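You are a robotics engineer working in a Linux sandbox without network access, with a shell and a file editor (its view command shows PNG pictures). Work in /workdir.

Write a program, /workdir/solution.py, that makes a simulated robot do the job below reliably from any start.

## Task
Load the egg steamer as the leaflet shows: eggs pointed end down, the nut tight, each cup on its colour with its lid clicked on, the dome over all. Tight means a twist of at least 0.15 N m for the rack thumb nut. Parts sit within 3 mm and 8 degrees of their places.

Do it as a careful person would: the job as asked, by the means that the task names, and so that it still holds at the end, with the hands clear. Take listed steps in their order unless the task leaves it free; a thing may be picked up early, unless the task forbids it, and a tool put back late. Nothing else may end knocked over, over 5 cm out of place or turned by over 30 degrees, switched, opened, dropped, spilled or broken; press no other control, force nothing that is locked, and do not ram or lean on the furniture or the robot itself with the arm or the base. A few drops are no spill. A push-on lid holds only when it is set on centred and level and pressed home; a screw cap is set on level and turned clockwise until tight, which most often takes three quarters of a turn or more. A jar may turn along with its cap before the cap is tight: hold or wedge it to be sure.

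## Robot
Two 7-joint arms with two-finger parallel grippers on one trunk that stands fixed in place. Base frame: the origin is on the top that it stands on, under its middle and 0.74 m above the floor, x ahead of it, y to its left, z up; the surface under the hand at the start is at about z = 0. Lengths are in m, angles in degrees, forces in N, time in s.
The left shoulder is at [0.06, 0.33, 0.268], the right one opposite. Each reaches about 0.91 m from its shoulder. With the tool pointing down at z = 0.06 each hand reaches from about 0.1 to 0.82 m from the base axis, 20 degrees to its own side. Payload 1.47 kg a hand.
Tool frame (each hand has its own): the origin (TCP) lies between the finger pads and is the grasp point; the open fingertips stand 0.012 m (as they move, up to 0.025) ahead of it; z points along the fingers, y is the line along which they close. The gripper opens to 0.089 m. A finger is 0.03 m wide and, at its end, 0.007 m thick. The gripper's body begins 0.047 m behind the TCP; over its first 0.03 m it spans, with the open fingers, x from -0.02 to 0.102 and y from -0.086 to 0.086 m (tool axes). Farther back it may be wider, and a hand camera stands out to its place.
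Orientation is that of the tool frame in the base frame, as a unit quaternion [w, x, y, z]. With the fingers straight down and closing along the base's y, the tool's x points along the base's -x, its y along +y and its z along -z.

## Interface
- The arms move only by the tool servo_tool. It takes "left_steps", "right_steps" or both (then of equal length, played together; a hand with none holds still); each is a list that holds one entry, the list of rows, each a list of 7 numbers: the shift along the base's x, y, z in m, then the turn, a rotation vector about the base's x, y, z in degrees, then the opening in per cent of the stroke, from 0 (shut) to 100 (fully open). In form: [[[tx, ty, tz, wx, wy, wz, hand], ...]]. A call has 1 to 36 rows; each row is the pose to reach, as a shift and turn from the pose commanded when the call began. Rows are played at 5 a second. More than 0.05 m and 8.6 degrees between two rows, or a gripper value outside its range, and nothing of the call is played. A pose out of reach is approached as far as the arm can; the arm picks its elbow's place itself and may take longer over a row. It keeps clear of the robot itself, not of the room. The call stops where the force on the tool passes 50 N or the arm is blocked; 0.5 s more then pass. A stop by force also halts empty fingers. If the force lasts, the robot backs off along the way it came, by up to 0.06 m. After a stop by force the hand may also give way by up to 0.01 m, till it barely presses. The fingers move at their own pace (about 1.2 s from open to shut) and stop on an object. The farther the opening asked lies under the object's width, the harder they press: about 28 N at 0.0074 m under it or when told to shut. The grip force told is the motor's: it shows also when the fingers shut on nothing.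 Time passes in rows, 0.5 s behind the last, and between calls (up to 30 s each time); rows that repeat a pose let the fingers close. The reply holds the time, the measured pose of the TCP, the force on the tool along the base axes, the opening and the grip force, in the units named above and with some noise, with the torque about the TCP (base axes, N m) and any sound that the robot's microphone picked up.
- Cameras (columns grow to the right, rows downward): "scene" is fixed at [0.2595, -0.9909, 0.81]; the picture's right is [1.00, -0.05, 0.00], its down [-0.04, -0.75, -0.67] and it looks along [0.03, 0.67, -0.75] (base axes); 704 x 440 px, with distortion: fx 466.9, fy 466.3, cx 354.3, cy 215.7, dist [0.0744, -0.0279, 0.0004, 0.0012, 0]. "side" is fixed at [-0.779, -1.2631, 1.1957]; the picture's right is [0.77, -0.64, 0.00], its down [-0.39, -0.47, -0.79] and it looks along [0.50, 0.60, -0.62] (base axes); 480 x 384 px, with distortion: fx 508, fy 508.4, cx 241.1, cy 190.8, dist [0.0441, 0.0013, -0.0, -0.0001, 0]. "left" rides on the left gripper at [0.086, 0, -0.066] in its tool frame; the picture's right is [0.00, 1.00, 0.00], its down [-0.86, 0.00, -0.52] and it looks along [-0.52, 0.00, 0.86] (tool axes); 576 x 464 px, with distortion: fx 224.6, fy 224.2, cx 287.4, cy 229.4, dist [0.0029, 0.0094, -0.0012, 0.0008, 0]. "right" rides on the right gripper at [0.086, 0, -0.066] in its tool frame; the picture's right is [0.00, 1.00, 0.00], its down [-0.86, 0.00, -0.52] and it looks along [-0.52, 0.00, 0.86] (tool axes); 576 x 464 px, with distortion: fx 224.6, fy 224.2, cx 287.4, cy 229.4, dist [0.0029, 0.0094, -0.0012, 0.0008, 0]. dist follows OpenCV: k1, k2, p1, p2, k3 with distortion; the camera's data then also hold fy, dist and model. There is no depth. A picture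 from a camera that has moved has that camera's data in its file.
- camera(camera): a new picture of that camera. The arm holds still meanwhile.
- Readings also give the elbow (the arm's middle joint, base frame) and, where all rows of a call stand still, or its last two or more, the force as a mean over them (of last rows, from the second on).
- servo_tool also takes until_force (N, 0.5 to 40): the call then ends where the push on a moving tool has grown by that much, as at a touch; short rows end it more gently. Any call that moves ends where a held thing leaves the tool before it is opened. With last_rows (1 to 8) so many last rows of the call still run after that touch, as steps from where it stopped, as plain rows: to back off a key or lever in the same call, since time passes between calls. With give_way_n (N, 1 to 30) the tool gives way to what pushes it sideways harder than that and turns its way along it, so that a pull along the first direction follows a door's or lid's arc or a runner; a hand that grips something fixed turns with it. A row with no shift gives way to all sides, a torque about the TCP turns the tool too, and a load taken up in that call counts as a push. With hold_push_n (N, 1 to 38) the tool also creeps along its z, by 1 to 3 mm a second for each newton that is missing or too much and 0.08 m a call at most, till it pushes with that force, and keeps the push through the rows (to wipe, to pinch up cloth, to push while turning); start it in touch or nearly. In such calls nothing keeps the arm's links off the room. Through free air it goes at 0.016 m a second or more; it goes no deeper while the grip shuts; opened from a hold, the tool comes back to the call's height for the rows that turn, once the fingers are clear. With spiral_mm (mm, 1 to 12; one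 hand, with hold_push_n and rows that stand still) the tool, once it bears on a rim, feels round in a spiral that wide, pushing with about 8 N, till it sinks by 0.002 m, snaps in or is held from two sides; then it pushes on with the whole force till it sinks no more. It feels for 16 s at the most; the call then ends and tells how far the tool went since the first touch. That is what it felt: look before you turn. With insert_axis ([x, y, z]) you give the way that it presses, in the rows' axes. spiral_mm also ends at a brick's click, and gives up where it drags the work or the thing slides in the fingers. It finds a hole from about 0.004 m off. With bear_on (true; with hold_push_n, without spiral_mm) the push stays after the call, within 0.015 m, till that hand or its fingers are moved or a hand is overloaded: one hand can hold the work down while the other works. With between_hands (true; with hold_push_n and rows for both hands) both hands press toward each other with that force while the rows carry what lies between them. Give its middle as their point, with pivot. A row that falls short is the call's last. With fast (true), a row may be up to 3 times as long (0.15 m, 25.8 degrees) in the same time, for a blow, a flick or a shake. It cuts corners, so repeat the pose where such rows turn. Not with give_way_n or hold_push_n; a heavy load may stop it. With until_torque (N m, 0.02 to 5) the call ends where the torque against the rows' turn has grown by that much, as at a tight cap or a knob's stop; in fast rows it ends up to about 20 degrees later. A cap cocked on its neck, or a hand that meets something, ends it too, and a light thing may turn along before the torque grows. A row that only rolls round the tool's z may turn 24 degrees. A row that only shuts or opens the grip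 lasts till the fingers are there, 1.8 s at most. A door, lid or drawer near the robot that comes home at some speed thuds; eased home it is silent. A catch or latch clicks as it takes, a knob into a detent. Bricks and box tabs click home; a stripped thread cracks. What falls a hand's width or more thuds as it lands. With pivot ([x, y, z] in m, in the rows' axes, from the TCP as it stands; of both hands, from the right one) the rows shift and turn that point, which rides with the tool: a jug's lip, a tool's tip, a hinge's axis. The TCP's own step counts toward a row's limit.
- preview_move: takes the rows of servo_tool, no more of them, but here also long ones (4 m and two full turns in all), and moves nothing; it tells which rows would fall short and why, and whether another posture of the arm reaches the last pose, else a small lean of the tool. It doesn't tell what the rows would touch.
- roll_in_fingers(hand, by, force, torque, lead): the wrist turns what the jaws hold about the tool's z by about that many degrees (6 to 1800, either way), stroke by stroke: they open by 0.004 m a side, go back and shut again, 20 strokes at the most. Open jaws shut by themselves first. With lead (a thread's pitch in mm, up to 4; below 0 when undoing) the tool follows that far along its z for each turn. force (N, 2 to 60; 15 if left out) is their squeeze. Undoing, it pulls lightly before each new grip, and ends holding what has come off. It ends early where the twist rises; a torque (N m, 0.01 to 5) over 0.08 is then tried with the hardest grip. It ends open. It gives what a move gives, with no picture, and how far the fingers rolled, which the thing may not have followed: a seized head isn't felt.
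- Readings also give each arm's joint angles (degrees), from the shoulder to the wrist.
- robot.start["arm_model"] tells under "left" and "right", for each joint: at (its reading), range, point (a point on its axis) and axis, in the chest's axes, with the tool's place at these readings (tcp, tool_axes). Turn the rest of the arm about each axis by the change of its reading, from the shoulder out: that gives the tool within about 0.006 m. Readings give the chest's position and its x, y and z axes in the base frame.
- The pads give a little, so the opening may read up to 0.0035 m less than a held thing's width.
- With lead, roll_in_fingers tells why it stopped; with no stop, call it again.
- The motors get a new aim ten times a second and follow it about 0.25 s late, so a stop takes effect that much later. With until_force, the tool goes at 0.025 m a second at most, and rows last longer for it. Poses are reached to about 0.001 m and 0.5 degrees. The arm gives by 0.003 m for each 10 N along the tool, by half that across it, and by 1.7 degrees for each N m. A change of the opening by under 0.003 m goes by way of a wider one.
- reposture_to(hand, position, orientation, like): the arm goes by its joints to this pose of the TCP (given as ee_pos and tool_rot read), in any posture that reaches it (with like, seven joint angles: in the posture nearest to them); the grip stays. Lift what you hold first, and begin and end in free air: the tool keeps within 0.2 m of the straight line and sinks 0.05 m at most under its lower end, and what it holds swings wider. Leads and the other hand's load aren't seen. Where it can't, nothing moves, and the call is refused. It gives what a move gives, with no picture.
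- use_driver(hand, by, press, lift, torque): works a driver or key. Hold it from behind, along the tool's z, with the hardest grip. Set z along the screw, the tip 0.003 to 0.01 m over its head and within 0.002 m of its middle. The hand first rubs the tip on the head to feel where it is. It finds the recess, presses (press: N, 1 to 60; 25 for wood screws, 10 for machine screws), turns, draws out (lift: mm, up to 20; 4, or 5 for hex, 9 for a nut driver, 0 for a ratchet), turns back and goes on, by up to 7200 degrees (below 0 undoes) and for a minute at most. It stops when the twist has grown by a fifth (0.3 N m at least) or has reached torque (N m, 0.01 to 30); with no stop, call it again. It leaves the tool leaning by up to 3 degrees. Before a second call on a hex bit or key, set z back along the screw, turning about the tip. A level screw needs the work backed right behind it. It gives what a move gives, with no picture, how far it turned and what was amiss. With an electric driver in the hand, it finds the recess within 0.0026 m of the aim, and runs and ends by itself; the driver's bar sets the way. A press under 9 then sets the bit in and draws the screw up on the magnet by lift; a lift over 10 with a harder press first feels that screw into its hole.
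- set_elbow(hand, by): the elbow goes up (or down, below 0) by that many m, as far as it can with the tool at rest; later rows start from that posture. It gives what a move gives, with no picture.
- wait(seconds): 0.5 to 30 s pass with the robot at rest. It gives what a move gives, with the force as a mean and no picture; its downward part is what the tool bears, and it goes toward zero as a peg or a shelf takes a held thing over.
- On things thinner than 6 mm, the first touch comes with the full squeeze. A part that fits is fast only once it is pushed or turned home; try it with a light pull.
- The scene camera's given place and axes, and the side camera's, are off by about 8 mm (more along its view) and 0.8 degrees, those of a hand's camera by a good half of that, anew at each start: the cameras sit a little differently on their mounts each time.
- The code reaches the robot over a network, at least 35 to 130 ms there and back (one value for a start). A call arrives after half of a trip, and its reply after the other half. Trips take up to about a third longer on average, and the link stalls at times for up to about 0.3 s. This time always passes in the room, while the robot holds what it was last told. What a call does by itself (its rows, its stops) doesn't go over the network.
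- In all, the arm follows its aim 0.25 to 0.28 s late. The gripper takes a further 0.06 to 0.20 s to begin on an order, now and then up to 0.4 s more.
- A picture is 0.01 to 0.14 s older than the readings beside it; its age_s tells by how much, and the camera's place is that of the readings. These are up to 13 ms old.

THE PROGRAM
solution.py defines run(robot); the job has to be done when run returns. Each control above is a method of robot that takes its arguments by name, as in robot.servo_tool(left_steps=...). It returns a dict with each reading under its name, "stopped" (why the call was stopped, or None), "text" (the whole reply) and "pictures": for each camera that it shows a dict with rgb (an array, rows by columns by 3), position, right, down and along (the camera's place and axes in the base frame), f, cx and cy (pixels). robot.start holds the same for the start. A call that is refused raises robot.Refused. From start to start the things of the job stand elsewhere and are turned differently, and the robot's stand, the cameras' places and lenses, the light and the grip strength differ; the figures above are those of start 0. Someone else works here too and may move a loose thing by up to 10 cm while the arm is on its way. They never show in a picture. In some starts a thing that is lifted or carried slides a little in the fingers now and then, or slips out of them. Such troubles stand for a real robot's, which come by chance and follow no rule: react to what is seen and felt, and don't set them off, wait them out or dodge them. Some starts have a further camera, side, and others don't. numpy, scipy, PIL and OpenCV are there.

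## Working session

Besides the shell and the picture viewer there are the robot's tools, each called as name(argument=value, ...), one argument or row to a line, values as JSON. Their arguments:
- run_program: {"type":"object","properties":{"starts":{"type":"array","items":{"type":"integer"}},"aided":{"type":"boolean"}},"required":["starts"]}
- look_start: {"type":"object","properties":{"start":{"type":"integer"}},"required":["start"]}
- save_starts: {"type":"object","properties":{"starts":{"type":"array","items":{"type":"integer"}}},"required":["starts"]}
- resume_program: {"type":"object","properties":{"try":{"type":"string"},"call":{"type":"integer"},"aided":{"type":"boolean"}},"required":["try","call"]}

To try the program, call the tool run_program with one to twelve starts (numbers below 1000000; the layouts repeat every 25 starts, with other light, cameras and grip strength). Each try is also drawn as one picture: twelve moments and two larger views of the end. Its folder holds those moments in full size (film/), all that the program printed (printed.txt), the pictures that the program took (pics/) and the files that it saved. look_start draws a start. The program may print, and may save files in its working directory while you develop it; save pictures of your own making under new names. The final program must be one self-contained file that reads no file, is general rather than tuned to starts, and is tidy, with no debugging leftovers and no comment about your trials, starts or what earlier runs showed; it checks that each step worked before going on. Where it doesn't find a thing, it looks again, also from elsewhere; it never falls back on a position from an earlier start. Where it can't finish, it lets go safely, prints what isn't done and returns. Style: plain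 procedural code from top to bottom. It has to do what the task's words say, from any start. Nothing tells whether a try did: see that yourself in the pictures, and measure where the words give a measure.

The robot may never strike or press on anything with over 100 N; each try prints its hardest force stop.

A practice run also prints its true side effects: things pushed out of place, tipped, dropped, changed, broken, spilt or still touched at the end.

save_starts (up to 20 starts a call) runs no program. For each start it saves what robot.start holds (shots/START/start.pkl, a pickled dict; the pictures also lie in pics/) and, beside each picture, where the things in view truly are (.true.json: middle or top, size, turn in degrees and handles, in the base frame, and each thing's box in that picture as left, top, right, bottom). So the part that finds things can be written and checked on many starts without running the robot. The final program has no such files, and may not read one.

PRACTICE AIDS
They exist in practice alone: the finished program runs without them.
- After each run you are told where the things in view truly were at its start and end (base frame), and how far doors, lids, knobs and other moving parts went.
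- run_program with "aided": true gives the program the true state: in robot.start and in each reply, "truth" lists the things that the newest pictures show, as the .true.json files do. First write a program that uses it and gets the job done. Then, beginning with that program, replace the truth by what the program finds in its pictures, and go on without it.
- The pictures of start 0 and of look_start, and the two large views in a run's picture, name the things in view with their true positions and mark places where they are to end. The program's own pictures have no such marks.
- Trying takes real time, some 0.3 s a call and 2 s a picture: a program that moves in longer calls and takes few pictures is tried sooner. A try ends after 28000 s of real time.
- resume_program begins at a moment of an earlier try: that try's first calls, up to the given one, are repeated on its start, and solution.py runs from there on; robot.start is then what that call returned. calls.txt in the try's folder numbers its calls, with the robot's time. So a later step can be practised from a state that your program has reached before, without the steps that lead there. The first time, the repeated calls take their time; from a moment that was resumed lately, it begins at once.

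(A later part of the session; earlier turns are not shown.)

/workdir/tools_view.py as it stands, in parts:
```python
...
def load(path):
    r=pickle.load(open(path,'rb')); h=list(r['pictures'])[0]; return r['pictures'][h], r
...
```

```bash
cd /workdir; grep -v '^go' runs/012_start0/log.txt | cut -c1-260 | head -70; cat runs/012_start0/printed.txt | head -20
```

```text
t0 1797884222.2033577
var 0
   settle 2 [0.2 0.3 0.4]
   truth []
   down 10.0 [0.2637, -0.6119, 0.0263] F [0.0, 0.2, 0.1] M [-0.03, 0.02, -0.02] open 0.0608 0.0 []
   settle 2 [0.2 0.3 0.5]
   grip 0.0470 14.2 [0.265, -0.6114, 0.0275] F [-0.2, 0.9, 2.1] M [0.02, 0.13, -0.08] open 0.0529 17.2 []
   lifted 15.6 [0.2652, -0.6114, 0.0992] F [0.6, -0.9, -0.9] M [-0.03, 0.01, 0.0] open 0.0529 16.2 []
   settle 2 [0.2 0.2 0.3]
   truth []
STOP right stopped in row 17 (right hand): the force on the tool changed by as much as was asked; the commanded pose now lies on the row's line, as far along as the tool got
   put 0.0468 24.9 [0.2393, -0.4535, 0.0562] F [-1.3, 0.1, 0.0] M [0.0, 0.06, 0.01] open 0.0529 16.2 ["stopped in row 17 (right hand): the force on the tool changed by as much as was asked; the commanded pose now lies on the row's line, as far along as the too
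   truth [([0.36, 0.268, 0.01], -119.0, 0), ([0.161, -0.291, 0.015], -113.0, 0), ([0.19, -0.368, 0.015], -117.0, 0), ([0.319, -0.392, 0.015], -81.0, 0), ([0.236, -0.449, 0.015], -91.0, 0)]
   press 26.6 [0.2386, -0.4534, 0.054] F [0.6, 0.0, 0.2] M [0.0, 0.03, -0.02] open 0.0529 16.3 []
   press 28.3 [0.2385, -0.4536, 0.0522] F [0.4, -0.1, -0.3] M [0.04, 0.02, 0.01] open 0.0529 16.7 []
   press 29.9 [0.2388, -0.4538, 0.0509] F [-1.8, 1.8, 4.2] M [-0.02, 0.07, -0.06] open 0.0529 16.7 ['heard: snap']
   press 31.5 [0.2391, -0.4538, 0.0505] F [-1.9, 2.8, 9.6] M [0.01, 0.12, -0.04] open 0.0529 16.9 []
   press 33.2 [0.2393, -0.4541, 0.0503] F [-1.6, 1.1, 11.9] M [0.02, 0.1, 0.01] open 0.0529 16.8 []
   press 34.8 [0.2396, -0.4547, 0.049] F [-1.0, 3.8, 14.8] M [0.11, 0.05, 0.01] open 0.0529 16.7 []
   press 36.4 [0.2399, -0.4549, 0.0478] F [-2.1, 1.0, 14.0] M [0.07, 0.04, 0.0] open 0.0529 16.0 []
   press 38.0 [0.2404, -0.4554, 0.0457] F [-1.0, -0.7, 13.3] M [0.05, 0.08, 0.03] open 0.0529 16.3 []
   grip 0.0610 39.7 [0.24, -0.455, 0.0457] F [-0.2, 0.1, -0.4] M [0.0, 0.0, -0.02] open 0.0606 0.0 []
   truth [([0.36, 0.268, 0.01], -119.0, 0), ([0.161, -0.291, 0.015], -113.0, 0), ([0.19, -0.368, 0.015], -117.0, 0), ([0.319, -0.392, 0.015], -81.0, 0), ([0.237, -0.45, 0.015], -92.0, 0)]
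   settle 2 [0.8 1.  0.4]
   truth []
   down 50.0 [0.3093, -0.4952, 0.0235] F [0.2, -0.3, 0.1] M [0.02, 0.03, -0.01] open 0.0606 0.1 []
   settle 2 [-0.4  0.6  0.4]
   grip 0.0470 54.1 [0.3101, -0.4947, 0.0246] F [-0.6, 0.5, 0.5] M [0.01, -0.05, 0.0] open 0.0528 16.1 []
   lifted 55.6 [0.3103, -0.495, 0.0988] F [-0.5, -1.1, 0.1] M [0.0, 0.0, -0.01] open 0.0528 16.6 []
   settle 2 [0.2 0.  0.7]
   truth []
STOP right stopped in row 8 (right hand): the force on the tool changed by as much as was asked; the commanded pose now lies on the row's line, as far along as the tool got
   put 0.0442 62.7 [0.3175, -0.3941, 0.065] F [0.2, 0.3, 0.1] M [0.05, 0.0, -0.02] open 0.0528 16.3 ["stopped in row 8 (right hand): the force on the tool changed by as much as was asked; the commanded pose now lies on the row's line, as far along as the tool 
   truth [([0.36, 0.268, 0.01], -119.0, 0), ([0.161, -0.291, 0.015], -113.0, 0), ([0.19, -0.368, 0.015], -117.0, 0), ([0.319, -0.392, 0.015], -81.0, 0), ([0.237, -0.45, 0.015], -92.0, 0)]
   grip 0.0610 64.4 [0.3179, -0.3942, 0.0657] F [0.1, 0.1, 0.5] M [0.04, -0.01, 0.0] open 0.0612 0.1 []
   truth [([0.36, 0.268, 0.01], -119.0, 0), ([0.161, -0.291, 0.015], -113.0, 0), ([0.19, -0.368, 0.015], -117.0, 0), ([0.319, -0.392, 0.015], -81.0, 0), ([0.237, -0.45, 0.015], -92.0, 0)]
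STOP right stopped in row 11 (right hand): the force on the tool changed by as much as was asked; the commanded pose now lies on the row's line, as far along as the tool got
   tip touch 70.2 [0.3199, -0.3922, 0.0588] F [0.2, -0.1, 0.5] M [0.0, 0.02, 0.0] open 0.0003 20.6 ['heard: snap', "stopped in row 11 (right hand): the force on the tool changed by as much as was asked; the commanded pose now lies on the row's line, as far alo
   press 71.8 [0.3202, -0.3931, 0.0585] F [-1.8, -1.2, 5.9] M [-0.06, 0.03, -0.01] open 0.0003 22.0 []
   press 73.4 [0.3207, -0.393, 0.0585] F [-3.0, 0.1, 9.8] M [0.09, 0.09, 0.01] open 0.0003 22.0 []
   press 75.1 [0.3212, -0.3933, 0.0584] F [-4.6, 2.3, 15.9] M [0.14, 0.1, 0.0] open 0.0003 21.7 []
   press 76.7 [0.3217, -0.3933, 0.0583] F [-3.9, -0.7, 17.0] M [-0.02, 0.13, 0.03] open 0.0003 21.4 []
   press 78.3 [0.3221, -0.3935, 0.0583] F [-5.1, 0.3, 21.4] M [-0.02, 0.12, -0.02] open 0.0003 21.8 []
   press 79.9 [0.3232, -0.3933, 0.0583] F [-7.1, 0.5, 27.4] M [0.01, 0.19, 0.02] open 0.0003 22.1 []
   truth [([0.36, 0.268, 0.01], -119.0, 0), ([0.161, -0.291, 0.015], -113.0, 0), ([0.19, -0.368, 0.015], -117.0, 0), ([0.322, -0.393, 0.015], -80.0, 0), ([0.237, -0.45, 0.015], -92.0, 0)]
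   settle 2 [-0.8  0.   0.9]
   truth []
   down 92.3 [0.167, -0.6452, 0.0269] F [-0.1, 0.7, -0.7] M [0.03, -0.02, 0.04] open 0.0608 0.1 []
   settle 2 [ 0.6  0.  -0.5]
   grip 0.0470 96.5 [0.1673, -0.6445, 0.027] F [0.2, -0.8, 0.7] M [-0.03, 0.0, 0.04] open 0.0528 16.4 []
   lifted 97.9 [0.1655, -0.6435, 0.1007] F [-0.2, 0.0, -0.1] M [-0.03, -0.01, 0.02] open 0.0528 15.9 []
   settle 2 [0.2 0.5 0.3]
   truth []
STOP right stopped in row 18 (right hand): the force on the tool changed by as much as was asked; the commanded pose now lies on the row's line, as far along as the tool got
   put 0.0476 108.5 [0.2011, -0.3714, 0.0549] F [-0.1, 0.8, -0.5] M [-0.01, 0.03, 0.01] open 0.0528 15.9 ["stopped in row 18 (right hand): the force on the tool changed by as much as was asked; the commanded pose now lies on the row's line, as far along as the
   truth [([0.36, 0.268, 0.01], -119.0, 0), ([0.161, -0.291, 0.015], -113.0, 0), ([0.19, -0.368, 0.015], -117.0, 0), ([0.322, -0.393, 0.015], -80.0, 0), ([0.237, -0.45, 0.015], -92.0, 0)]
   press 110.2 [0.2019, -0.3712, 0.0542] F [-1.3, 1.1, 3.3] M [0.06, 0.06, -0.01] open 0.0528 15.8 []
   press 111.8 [0.2017, -0.3716, 0.0529] F [-0.8, 1.0, 5.0] M [0.01, 0.01, -0.03] open 0.0528 15.6 []
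   press 113.5 [0.202, -0.3718, 0.0522] F [-3.3, 1.4, 10.1] M [0.08, 0.1, -0.02] open 0.0528 16.0 []
   press 115.1 [0.2017, -0.3715, 0.0506] F [-4.2, -1.9, 11.9] M [-0.14, 0.13, -0.05] open 0.0528 15.7 ['heard: snap']
   press 116.7 [0.202, -0.3711, 0.0479] F [-4.9, -2.3, 12.0] M [-0.04, 0.18, 0.01] open 0.0528 16.2 []
   press 118.3 [0.2025, -0.3714, 0.0472] F [-4.3, 1.5, 13.5] M [0.02, 0.16, -0.02] open 0.0528 16.1 []
   press 119.9 [0.203, -0.3712, 0.0459] F [-3.1, -1.6, 15.0] M [0.02, 0.21, 0.0] open 0.0528 16.2 []
   press 121.6 [0.2034, -0.3715, 0.044] F [-0.4, 1.7, 13.1] M [0.05, 0.19, -0.04] open 0.0525 16.6 []
   grip 0.0610 123.0 [0.2038, -0.3716, 0.0442] F [0.1, 0.7, 0.4] M [0.01, 0.01, 0.01] open 0.0608 0.1 []
   truth [([0.36, 0.268, 0.01], -119.0, 0), ([0.161, -0.291, 0.015], -113.0, 0), ([0.194, -0.369, 0.015], -116.0, 0), ([0.322, -0.393, 0.015], -80.0, 0), ([0.237, -0.45, 0.015], -92.0, 0)]
   settle 2 [-0.1 -0.6  0. ]
   truth [([0.459, -0.43, 0.075], -88.0, 0)]
   down 137.1 [0.4576, -0.4288, 0.156] F [-0.4, 0.1, -0.8] M [0.06, 0.0, 0.04] open 0.04 0.1 []
   settle 2 [ 0.6  0.1 -0.2]
```

```bash
cd /workdir; grep -v '^go' runs/010_start0/log.txt | cut -c1-520 | head -30; echo; grep -E 'roll|own' runs/011_start0/log.txt | cut -c1-420; grep -v '^go' runs/008_start0/log.txt | cut -c1-200 | head -40
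```

```text
   settle 2 [-0.7 -0.2  0. ]
   roll 363.3 [0.3203, -0.209, 0.1597] F [-0.8, -0.9, 0.8] M [0.0, 0.02, -0.01] open 0.0386 0.0 ['fingers rolled: 1080.0', 'strokes: 7']
None ['stopped', 'text', 'clock', 'left_ee_pos', 'left_tool_rot', 'left_ft_force', 'left_mean force', 'left_moment', 'left_opening', 'left_gripper_force', 'left_joint angles', 'left_elbow', 'right_ee_pos', 'right_tool_rot', 'right_ft_force', 'right_mean force', 'right_moment', 'right_opening', 'right_gripper_force', 'right_joint angles', 'right_elbow', 'chest position', 'chest axes', 'fingers rolled', 'strokes', 'truth', 'pictures']
   truth [([0.32, -0.209, 0.14], -122.0, 0)]
   roll 425.3 [0.3198, -0.2086, 0.1574] F [0.2, 0.2, -0.8] M [0.0, -0.01, -0.03] open 0.0386 0.0 ['fingers rolled: 900.0', 'strokes: 6']
None ['stopped', 'text', 'clock', 'left_ee_pos', 'left_tool_rot', 'left_ft_force', 'left_mean force', 'left_moment', 'left_opening', 'left_gripper_force', 'left_joint angles', 'left_elbow', 'right_ee_pos', 'right_tool_rot', 'right_ft_force', 'right_mean force', 'right_moment', 'right_opening', 'right_gripper_force', 'right_joint angles', 'right_elbow', 'chest position', 'chest axes', 'fingers rolled', 'strokes', 'truth', 'pictures']
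   truth [([0.32, -0.209, 0.137], 60.0, 0)]
   roll 460.1 [0.3201, -0.2087, 0.1566] F [0.4, -0.1, 0.7] M [-0.03, 0.0, 0.01] open 0.0391 0.1 ['fingers rolled: 215.0', 'strokes: 4', 'stopped: the twist at the wrist rose to the torque asked for']
the twist at the wrist rose to the torque asked for ['stopped', 'text', 'clock', 'left_ee_pos', 'left_tool_rot', 'left_ft_force', 'left_mean force', 'left_moment', 'left_opening', 'left_gripper_force', 'left_joint angles', 'left_elbow', 'right_ee_pos', 'right_tool_rot', 'right_ft_force', 'right_mean force', 'right_moment', 'right_opening', 'right_gripper_force', 'right_joint angles', 'right_elbow', 'chest position', 'chest axes', 'fingers rolled', 'strokes', 'truth', 'pictures']
   truth [([0.32, -0.209, 0.137], -153.0, 0)]

   own 130 301.5 [0.3204, -0.2089, 0.1623] F [0.0, -0.1, -0.2] M [0.03, 0.01, 0.01] open 0.0352 0.1 []
   own -270 305.9 [0.3194, -0.2088, 0.1621] F [1.1, 0.3, -0.1] M [-0.01, -0.02, 0.03] open 0.0255 13.5 []
   own 270 309.3 [0.3194, -0.2089, 0.1628] F [0.2, 0.4, -0.8] M [-0.01, 0.01, 0.01] open 0.036 0.0 []
   own -270 312.9 [0.3197, -0.2099, 0.1623] F [0.1, 1.5, 0.9] M [0.09, -0.01, 0.01] open 0.0257 13.7 []
   own 270 316.5 [0.3188, -0.2098, 0.1622] F [0.5, -0.6, -0.6] M [-0.01, -0.01, -0.01] open 0.0362 0.1 []
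   own -270 320.9 [0.3195, -0.2091, 0.1617] F [0.5, 0.6, 1.9] M [0.08, 0.01, 0.06] open 0.0255 14.2 []
   own 270 324.3 [0.3202, -0.209, 0.1614] F [-0.2, 0.9, -0.3] M [0.0, 0.0, 0.02] open 0.036 0.0 []
   own -270 328.1 [0.3197, -0.2097, 0.1601] F [0.6, 2.5, 1.4] M [0.11, -0.01, 0.02] open 0.0255 13.3 []
   own 270 331.8 [0.3183, -0.2092, 0.16] F [0.9, 0.0, 0.0] M [-0.04, 0.02, 0.01] open 0.036 0.0 []
   own -270 335.4 [0.3197, -0.2088, 0.1596] F [0.9, 0.2, 0.2] M [0.06, -0.04, 0.03] open 0.0254 14.1 []
   own 270 338.8 [0.3189, -0.2089, 0.1587] F [-0.9, 0.0, -0.3] M [0.0, 0.05, 0.01] open 0.0358 0.1 []
   own -270 342.4 [0.3192, -0.2089, 0.1585] F [0.4, -0.1, 0.3] M [0.06, -0.02, 0.01] open 0.0257 13.4 []
   own 270 346.2 [0.3199, -0.2089, 0.158] F [-0.2, -0.2, 0.5] M [0.0, 0.0, 0.01] open 0.0363 0.0 []
   own -270 349.9 [0.3196, -0.2088, 0.1576] F [0.3, 1.5, 0.4] M [0.03, 0.03, 0.0] open 0.0254 13.9 []
   own 270 353.3 [0.3204, -0.209, 0.1567] F [0.4, -0.7, -0.9] M [0.0, 0.0, -0.04] open 0.036 0.0 []
   own -270 356.9 [0.32, -0.209, 0.1568] F [0.8, 1.5, 0.1] M [0.13, -0.01, 0.06] open 0.0255 13.5 []
   own 270 360.6 [0.3204, -0.2095, 0.1566] F [-0.4, 0.4, -0.7] M [-0.01, 0.0, -0.01] open 0.036 0.0 []
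   own -270 362.1 [0.3199, -0.2095, 0.1563] F [0.4, -0.6, -0.1] M [0.0, 0.0, -0.1] open 0.0254 14.0 ['stopped in row 3 (left hand): the torque grew by the amount asked; the commanded pose is now the measured one']
   roll 381.7 [0.3204, -0.2108, 0.1562] F [0.0, 0.3, 0.7] M [0.0, 0.03, 0.0] open 0.0392 0.1 ['fingers rolled: 28.0', 'strokes: 2', 'stopped: the twist at the wrist rose to the torque asked for']
[{'name': 'egg steamer base', 'centre': [0.32, -0.209, 0.039], 'size': [0.18, 0.18, 0.078], 'yaw': -80.0, 'tilt': 0, 'foot_top_z': [0.0, 0.078]}, {'name': 'egg rack', 'centre': [0.32, -0.209, 0.05], 'size': [0.156, 0.156, 0.02], 'yaw': -80.0, 'tilt': 0, 'foot_top_z': [0.04, 0.06]}, {'name': 'brown egg', 'centre': [0.271, -0.192, 0.072], 'size': [0.043, 0.043, 0.057], 'yaw': -155.0, 'tilt': 0, 'foot_top_z': [0.044, 0.
   down 396.2 [0.3201, -0.3927, 0.0577] F [-0.2, 0.1, 0.7] M [0.03, 0.0, 0.02] open 0.054 0.1 ["stopped in row 6 (right hand): the force on the tool changed by as much as was asked; the commanded pose now lies on the row's line, as far along as the tool got"]
   down 425.8 [0.239, -0.4517, 0.0374] F [0.6, 0.9, -0.2] M [-0.01, -0.03, 0.01] open 0.0541 0.0 ['stops so far: 1, the hardest at 61 N']
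   down 457.4 [0.1966, -0.3698, 0.0368] F [-0.4, 0.2, -0.6] M [-0.01, 0.01, -0.01] open 0.0544 0.0 ['stops so far: 1, the hardest at 61 N']
   down 487.8 [0.1772, -0.2847, 0.1223] F [-0.6, -0.2, -0.3] M [-0.01, 0.0, 0.03] open 0.0544 0.0 ['stops so far: 5, the hardest at 72 N', "stopped in row 2 (right hand): the force on the tool changed by as much as was asked; the commanded pose now lies on the row's line, as far along as the tool got"]
[-46.4, -16.1, -13.4, 121.2, -3.6, 74.5, 31.7] None
   elbow 4.4 [0.2495, -0.6807, 0.3002] F [-0.2, 0.1, 0.2] M [-0.02, 0.0, 0.0] open 0.0889 0.1 []
   settle 2 [ 0.5 -0.8  0.8]
   truth [([0.398, 0.052, 0.01], -58.0, 0), ([0.36, 0.268, 0.01], -119.0, 0), ([0.203, 0.199, 0.009], -102.0, 0)]
   down 14.8 [0.3971, 0.0531, 0.0313] F [-0.3, -0.6, -0.6] M [0.02, -0.03, 0.01] open 0.0273 0.1 []
   settle 2 [-0.5  0.7 -0.6]
   grip 0.0000 18.7 [0.3971, 0.053, 0.0314] F [-0.2, 1.1, 1.4] M [0.16, 0.11, 0.03] open 0.0189 28.2 []
   lifted 20.4 [0.3983, 0.0529, 0.1296] F [0.3, 0.2, -1.2] M [-0.01, -0.02, -0.01] open 0.0189 28.2 []
   settle 2 [-0.1 -0.4 -0.1]
   truth [([0.32, -0.211, 0.094], -80.0, 0), ([0.36, 0.268, 0.01], -119.0, 0), ([0.203, 0.199, 0.009], -102.0, 0)]
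STOP left stopped in row 32 (left hand): the force on the tool changed by as much as was asked; the commanded pose now lies on the row's line, as far along as the tool got
   put 0.0720 33.7 [0.3202, -0.2087, 0.0718] F [0.3, 0.3, -0.8] M [-0.02, -0.02, 0.03] open 0.0189 27.3 ["stopped in row 32 (left hand): the force on the tool changed by as much as was asked; the comm
   grip 0.0270 34.7 [0.3204, -0.2087, 0.0719] F [0.0, -0.2, -0.8] M [-0.03, -0.03, 0.0] open 0.0272 0.2 []
   up 35.9 [0.3189, -0.2085, 0.1216] F [0.0, 0.0, 0.2] M [0.02, -0.02, -0.01] open 0.0272 0.0 []
   truth [([0.321, -0.209, 0.05], -80.0, 0), ([0.36, 0.268, 0.01], -119.0, 0), ([0.203, 0.199, 0.009], -102.0, 0)]
   settle 2 [ 0.   0.  -0.9]
   truth [([0.32, -0.209, 0.039], -80.0, 0), ([0.321, -0.209, 0.05], -80.0, 0), ([0.164, 0.069, 0.032], -91.0, 0), ([0.163, 0.011, 0.032], -91.0, 0), ([0.163, -0.047, 0.032], -91.0, 0), ([0.222, 0.068
   down 44.9 [0.2223, -0.0479, 0.0521] F [0.5, 0.6, -0.7] M [0.01, -0.04, -0.03] open 0.0504 0.1 []
   settle 1 [-0.3  0.   0.2]
   grip 0.0395 46.9 [0.2211, -0.0479, 0.0523] F [-0.1, 0.2, 0.5] M [0.01, -0.02, -0.02] open 0.0409 2.8 []
   lifted 48.5 [0.2211, -0.0468, 0.1501] F [-0.3, 0.5, 0.1] M [0.02, -0.02, 0.0] open 0.0409 3.4 []
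   settle 2 [-0.1 -0.   0.1]
   truth [([0.32, -0.209, 0.039], -80.0, 0), ([0.321, -0.209, 0.05], -80.0, 0), ([0.164, 0.069, 0.032], -91.0, 0), ([0.163, 0.011, 0.032], -91.0, 0), ([0.163, -0.047, 0.032], -91.0, 0), ([0.222, 0.068
STOP left stopped in row 20 (left hand): the force on the tool changed by as much as was asked; the commanded pose now lies on the row's line, as far along as the tool got
   put 0.0920 58.3 [0.329, -0.2613, 0.0965] F [0.2, -0.4, 0.0] M [0.0, 0.01, -0.01] open 0.0409 3.3 ["stopped in row 20 (left hand): the force on the tool changed by as much as was asked; the commande
   grip 0.0505 59.6 [0.329, -0.2612, 0.0964] F [0.4, -0.2, 0.3] M [-0.02, -0.01, -0.04] open 0.0504 0.0 []
   up 60.8 [0.3289, -0.2607, 0.1416] F [0.9, 1.1, -0.2] M [-0.02, -0.02, 0.01] open 0.0504 0.2 []
   truth [([0.32, -0.209, 0.039], -80.0, 0), ([0.321, -0.209, 0.05], -80.0, 0), ([0.164, 0.069, 0.032], -91.0, 0), ([0.163, 0.011, 0.032], -91.0, 0), ([0.163, -0.047, 0.032], -91.0, 0), ([0.222, 0.068
   settle 2 [-0.3  0.5 -0.4]
   truth [([0.32, -0.209, 0.039], -80.0, 0), ([0.321, -0.209, 0.05], -80.0, 0), ([0.164, 0.069, 0.032], -91.0, 0), ([0.163, 0.011, 0.032], -91.0, 0), ([0.163, -0.047, 0.032], -91.0, 0), ([0.222, 0.068
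   down 70.4 [0.2214, 0.01, 0.0522] F [0.7, 0.2, 0.8] M [-0.01, 0.0, 0.01] open 0.0505 0.2 []
   settle 0 [ 0.  -0.1  0.2]
   grip 0.0395 71.6 [0.2212, 0.0101, 0.0521] F [-0.2, -0.5, -0.1] M [-0.03, 0.03, 0.0] open 0.0406 2.8 []
   lifted 73.2 [0.2205, 0.0101, 0.1489] F [-0.6, 1.1, -0.9] M [0.0, 0.01, -0.03] open 0.0406 2.5 []
   settle 2 [-0.4 -1.1  0.2]
   truth [([0.32, -0.209, 0.039], -80.0, 0), ([0.321, -0.209, 0.05], -80.0, 0), ([0.164, 0.069, 0.032], -91.0, 0), ([0.163, 0.011, 0.032], -91.0, 0), ([0.163, -0.047, 0.032], -91.0, 0), ([0.222, 0.068
STOP left stopped in row 24 (left hand): the force on the tool changed by as much as was asked; the commanded pose now lies on the row's line, as far along as the tool got
   put 0.0920 85.2 [0.3711, -0.2268, 0.092] F [-0.1, 0.5, 0.7] M [0.04, -0.01, 0.0] open 0.0406 2.9 ["stopped in row 24 (left hand): the force on the tool changed by as much as was asked; the commande
   grip 0.0505 86.4 [0.3711, -0.2268, 0.0919] F [0.5, 0.9, -0.1] M [0.0, -0.01, -0.01] open 0.0505 0.1 []
   up 87.6 [0.3691, -0.2274, 0.1419] F [0.2, 0.0, -0.6] M [0.0, 0.0, 0.0] open 0.0505 0.1 []
```

```bash
cd /workdir; python3 - <<'E'
import pickle,json,glob
r=pickle.load(open('runs/013_start1/lb0.pkl','rb'))
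print(r.keys()); print(r['text'][:600]); print(r['truth'][0]); print({k:v for k,v in r['pictures']['left'].items() if k!='rgb'})
print(r['reading']['text'])
E
ls shots | tr '\n' ' '; ls shots/3 shots/3/pics; cat runs/013_start3/log.txt | cut -c1-200 | head -40
```

```text
dict_keys(['stopped', 'text', 'taken', 'truth', 'pictures', 'reading'])
taken
{'name': 'egg steamer base', 'centre': [0.266, -0.212, 0.039], 'size': [0.18, 0.18, 0.078], 'yaw': -65.0, 'tilt': 0, 'foot_top_z': [0.0, 0.078]}
{'position': array([ 0.1182, -0.1798,  0.2799]), 'right': array([-0.273 ,  0.962 , -0.0015]), 'down': array([0.7817, 0.2227, 0.5825]), 'along': array([ 0.5607,  0.1578, -0.8128]), 'f': 224.6, 'cx': 287.4, 'cy': 229.4, 'fy': 224.2, 'dist': array([ 0.0029,  0.0094, -0.0012,  0.0008,  0.    ]), 'model': 'radial', 'age_s': 0.017}
clock: 46.5
left_ee_pos: [0.2072, -0.1551, 0.2203]
left_tool_rot: [0.039, -0.137, 0.99, 0.005]
left_ft_force: [-0.1, -1.1, 0.2]
left_moment: [-0.04, 0.0, 0.0]
left_opening: 0.0894
left_gripper_force: 0.0
left_joint angles: [49.0, 8.3, 27.4, 109.3, -9.3, 63.6, -83.8]
left_elbow: [0.1018, 0.2447, 0.5523]
left hand out of reach, approached as far as the arm can: row 2 (row 2: the arm would meet the other arm; short by 0.004 m and 0.0 degrees)
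right_ee_pos: [0.117, -0.6544, 0.3001]
right_tool_rot: [0.057, 0.765, -0.639, 0.066]
right_ft_force: [-0.4, 1.0, 1.1]
right_moment: [-0.03, 0.01, 0.01]
right_opening: 0.0886
right_gripper_force: 0.1
right_joint angles: [-50.8, -41.7, -21.8, 140.4, -17.4, 69.8, 15.7]
right_elbow: [-0.0572, -0.2195, 0.5201]
left joints allow a turn about the tool's z of: [30.0, 0.0]
chest position: [-0.0002, -0.0001, 0.268]
chest axes: [[1.0, 0.0, 0.0], [0.0, 1.0, 0.0], [0.0, 0.0, 1.0]]
head pan, tilt: [-16.7, 59.4]
0 1 10 11 12 13 14 15 16 17 18 19 2 20 21 22 23 24 3 4 5 6 7 8 9 shots/3:
pics
start.pkl

shots/3/pics:
000_left.json
000_left.png
000_left.true.json
000_right.json
000_right.png
000_right.true.json
000_scene.json
000_scene.png
000_scene.true.json
000_side.json
000_side.png
000_side.true.json
left [0.39, -0.0364, 0.2932] [43.7, 2.7, 4.4, 103.0, -0.2, 74.3, -131.8]
right [0.0684, -0.7305, 0.3588] [-79.0, -15.0, -8.3, 110.9, -2.2, 84.0, 93.2]
go right [  0.33 -10.     0.3    0.   -10.  ] err [-0.1  0.2 -2.1 -0.3 -0.2] [-22.5, -38.8, 9.9, 141.3, 7.0, 67.0, -6.1]
go left [  0.33  10.     0.3    0.   -10.  ] err [-0.4 -1.2  2.6  0.  -0. ] [-3.0, -38.2, -5.3, 140.5, -3.9, 67.6, 3.7]
go right [  0.33  25.     0.3    0.   -10.  ] err [3.3 0.3 2.8 0.5 0.1] [-3.0, -40.2, 20.9, 139.4, 16.1, 69.7, -15.5]
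go right [  0.33 -45.     0.3    0.   -10.  ] err [-1.1 -1.1 -1.2 -0.2  0. ] [-40.7, -38.1, -3.7, 141.1, -2.4, 66.8, 2.3]
go right [  0.33 -80.     0.3    0.   -10.  ] err [-0.9 -0.4 -1.5  0.3 -0.1] [-60.6, -39.5, -14.9, 141.0, -11.6, 67.8, 10.2]
go left [  0.33 -25.     0.3    0.   -10.  ] err [ 2.9 -0.1 -1.1  0.2  0.2] [15.8, -37.5, 7.0, 140.5, 5.1, 67.0, -4.7]
go left [  0.33 -60.     0.3    0.   -10.  ] err [-1.6  1.8 -3.1 -0.4 -0.3] [35.8, -41.2, 18.4, 141.6, 14.7, 68.3, -13.8]
go left [  0.45 -75.     0.3    0.     0.  ] err [ 0.6 -1.5  1.6  0.4  0.2] [37.2, -6.4, 35.6, 110.5, 4.1, 75.1, -2.9]
go left [ 4.45000e-01 -4.96430e+01  1.15000e-01  1.28322e+02  0.00000e+00] err [-0.1 -0.4  0.9 -0.1 -0. ] [22.7, 5.2, 27.1, 131.4, -3.4, 43.9, 130.7]
go left [  0.437 -53.808   0.132  47.487 -25.   ] err [ 1.3  0.6 -1.1 -0.2 -0.3] [27.7, -5.6, 31.2, 145.0, -37.0, 28.9, 83.6]
go left [  0.468 -52.793   0.115 -43.527   0.   ] err [0.1 0.9 0.3 0.4 0.2] [32.8, 9.1, 20.3, 126.4, -4.4, 45.3, -40.0]
go left [ 4.3400e-01 -5.4860e+01  1.1100e-01 -1.2646e+02  1.0000e+01] err [ 0.1 -1.  -0.3 -0.2 -0.1] [30.6, 0.9, 26.9, 139.2, -14.8, 35.2, -112.4]
go left [  0.45 -70.     0.25 -90.     0.  ] err [-2.7  2.5  0.8 -0.3  0.2] [36.4, -6.2, 32.7, 118.9, 3.4, 66.3, -92.8]
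go left [  0.593 -80.877   0.185 -92.89   10.   ] err [ 49.1 120.8  50.4  10.2  -7.6] [38.6, 3.5, 36.1, 112.4, -5.0, 64.9, -86.8]
go left [  0.628 -73.766   0.161   0.      0.   ] err [-32.4 139.4  74.  -89.8   2.4] [38.6, 3.4, 36.1, 112.5, -4.9, 64.8, -86.9]
go left [  0.348 -22.36    0.158   0.      0.   ] err [ 1.4 -1.3 -2.4  0.1 -0. ] [8.2, -18.1, 13.9, 147.5, 5.8, 50.2, -4.4]
go left [  0.278 -88.531   0.138   0.     15.   ] err [-0.9  2.8  0.6 -0.4  0.2] [46.5, -24.5, 41.2, 149.0, 15.4, 66.4, -14.1]
go left [  0.168 -97.411   0.106   0.     15.   ] err [ 0.7  0.3  1.6  0.3 -0.1] [64.8, -49.4, 36.0, 169.9, 25.4, 71.6, -22.5]
go left [ 0.4 10.   0.3  0.   0. ] err [-0.7  0.  -2.3 -0.1  0.1] [-4.2, -15.5, -5.0, 121.4, -1.5, 74.1, 1.2]
go right [ 0.35 20.    0.28  0.    0.  ] err [-2.9 -0.  -3.1 -0.4  0.1] [-8.7, -28.1, 23.8, 132.9, 11.7, 73.5, -10.5]
go right [ 4.0600e-01  4.5007e+01  1.1500e-01 -1.2816e+02  0.0000e+00] err [1.9 1.6 2.8 0.1 0.1] [-36.1, -11.5, 80.6, 138.5, 16.5, 44.7, 115.5]
go right [  0.398  49.58    0.132 -47.732 -25.   ] err [0.6 0.1 1.9 0.  0. ] [-0.6, -23.9, 59.7, 154.1, -0.9, 24.3, 58.3]
go right [ 0.429 48.456  0.115 43.392  0.   ] err [ 0.9 -0.8 -0.8 -0.1 -0.3] [21.0, 2.1, 27.3, 135.3, -1.3, 42.5, -42.6]
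go right [3.95000e-01 5.07400e+01 1.11000e-01 1.26108e+02 1.00000e+01] err [ 0.2 -0.2  0.2  0.3  0.1] [25.5, -7.3, 28.5, 147.3, -9.0, 33.8, -115.9]
go right [ 0.35 20.    0.28  0.    0.  ] err [-1.   0.2 -1.7  0.3  0.2] [-4.5, -27.0, 20.5, 132.5, 9.4, 73.2, -9.0]
go right [  0.364 -24.091   0.224   0.      0.   ] err [ 1.5 -3.  -1.1 -0.3  0.1] [-25.9, -19.3, 1.3, 137.2, 0.6, 62.3, -0.6]
go right [  0.3  -40.     0.25   0.     0.  ] err [-1.6  3.7  1.5  0.  -0.2] [-35.5, -36.1, -3.6, 145.0, -1.9, 70.8, 2.2]
go right [  0.25 -50.     0.13   0.    10.  ] err [-0.4 -3.4 -0.5  0.1  0.1] [-41.2, -27.7, -9.2, 158.4, -5.2, 59.3, 3.9]
go right [  0.35 -30.     0.25   0.     0.  ] err [ 2.2 -0.4  3.3  0.1  0.2] [-28.8, -23.7, -1.0, 135.8, -0.4, 68.1, 0.4]
```

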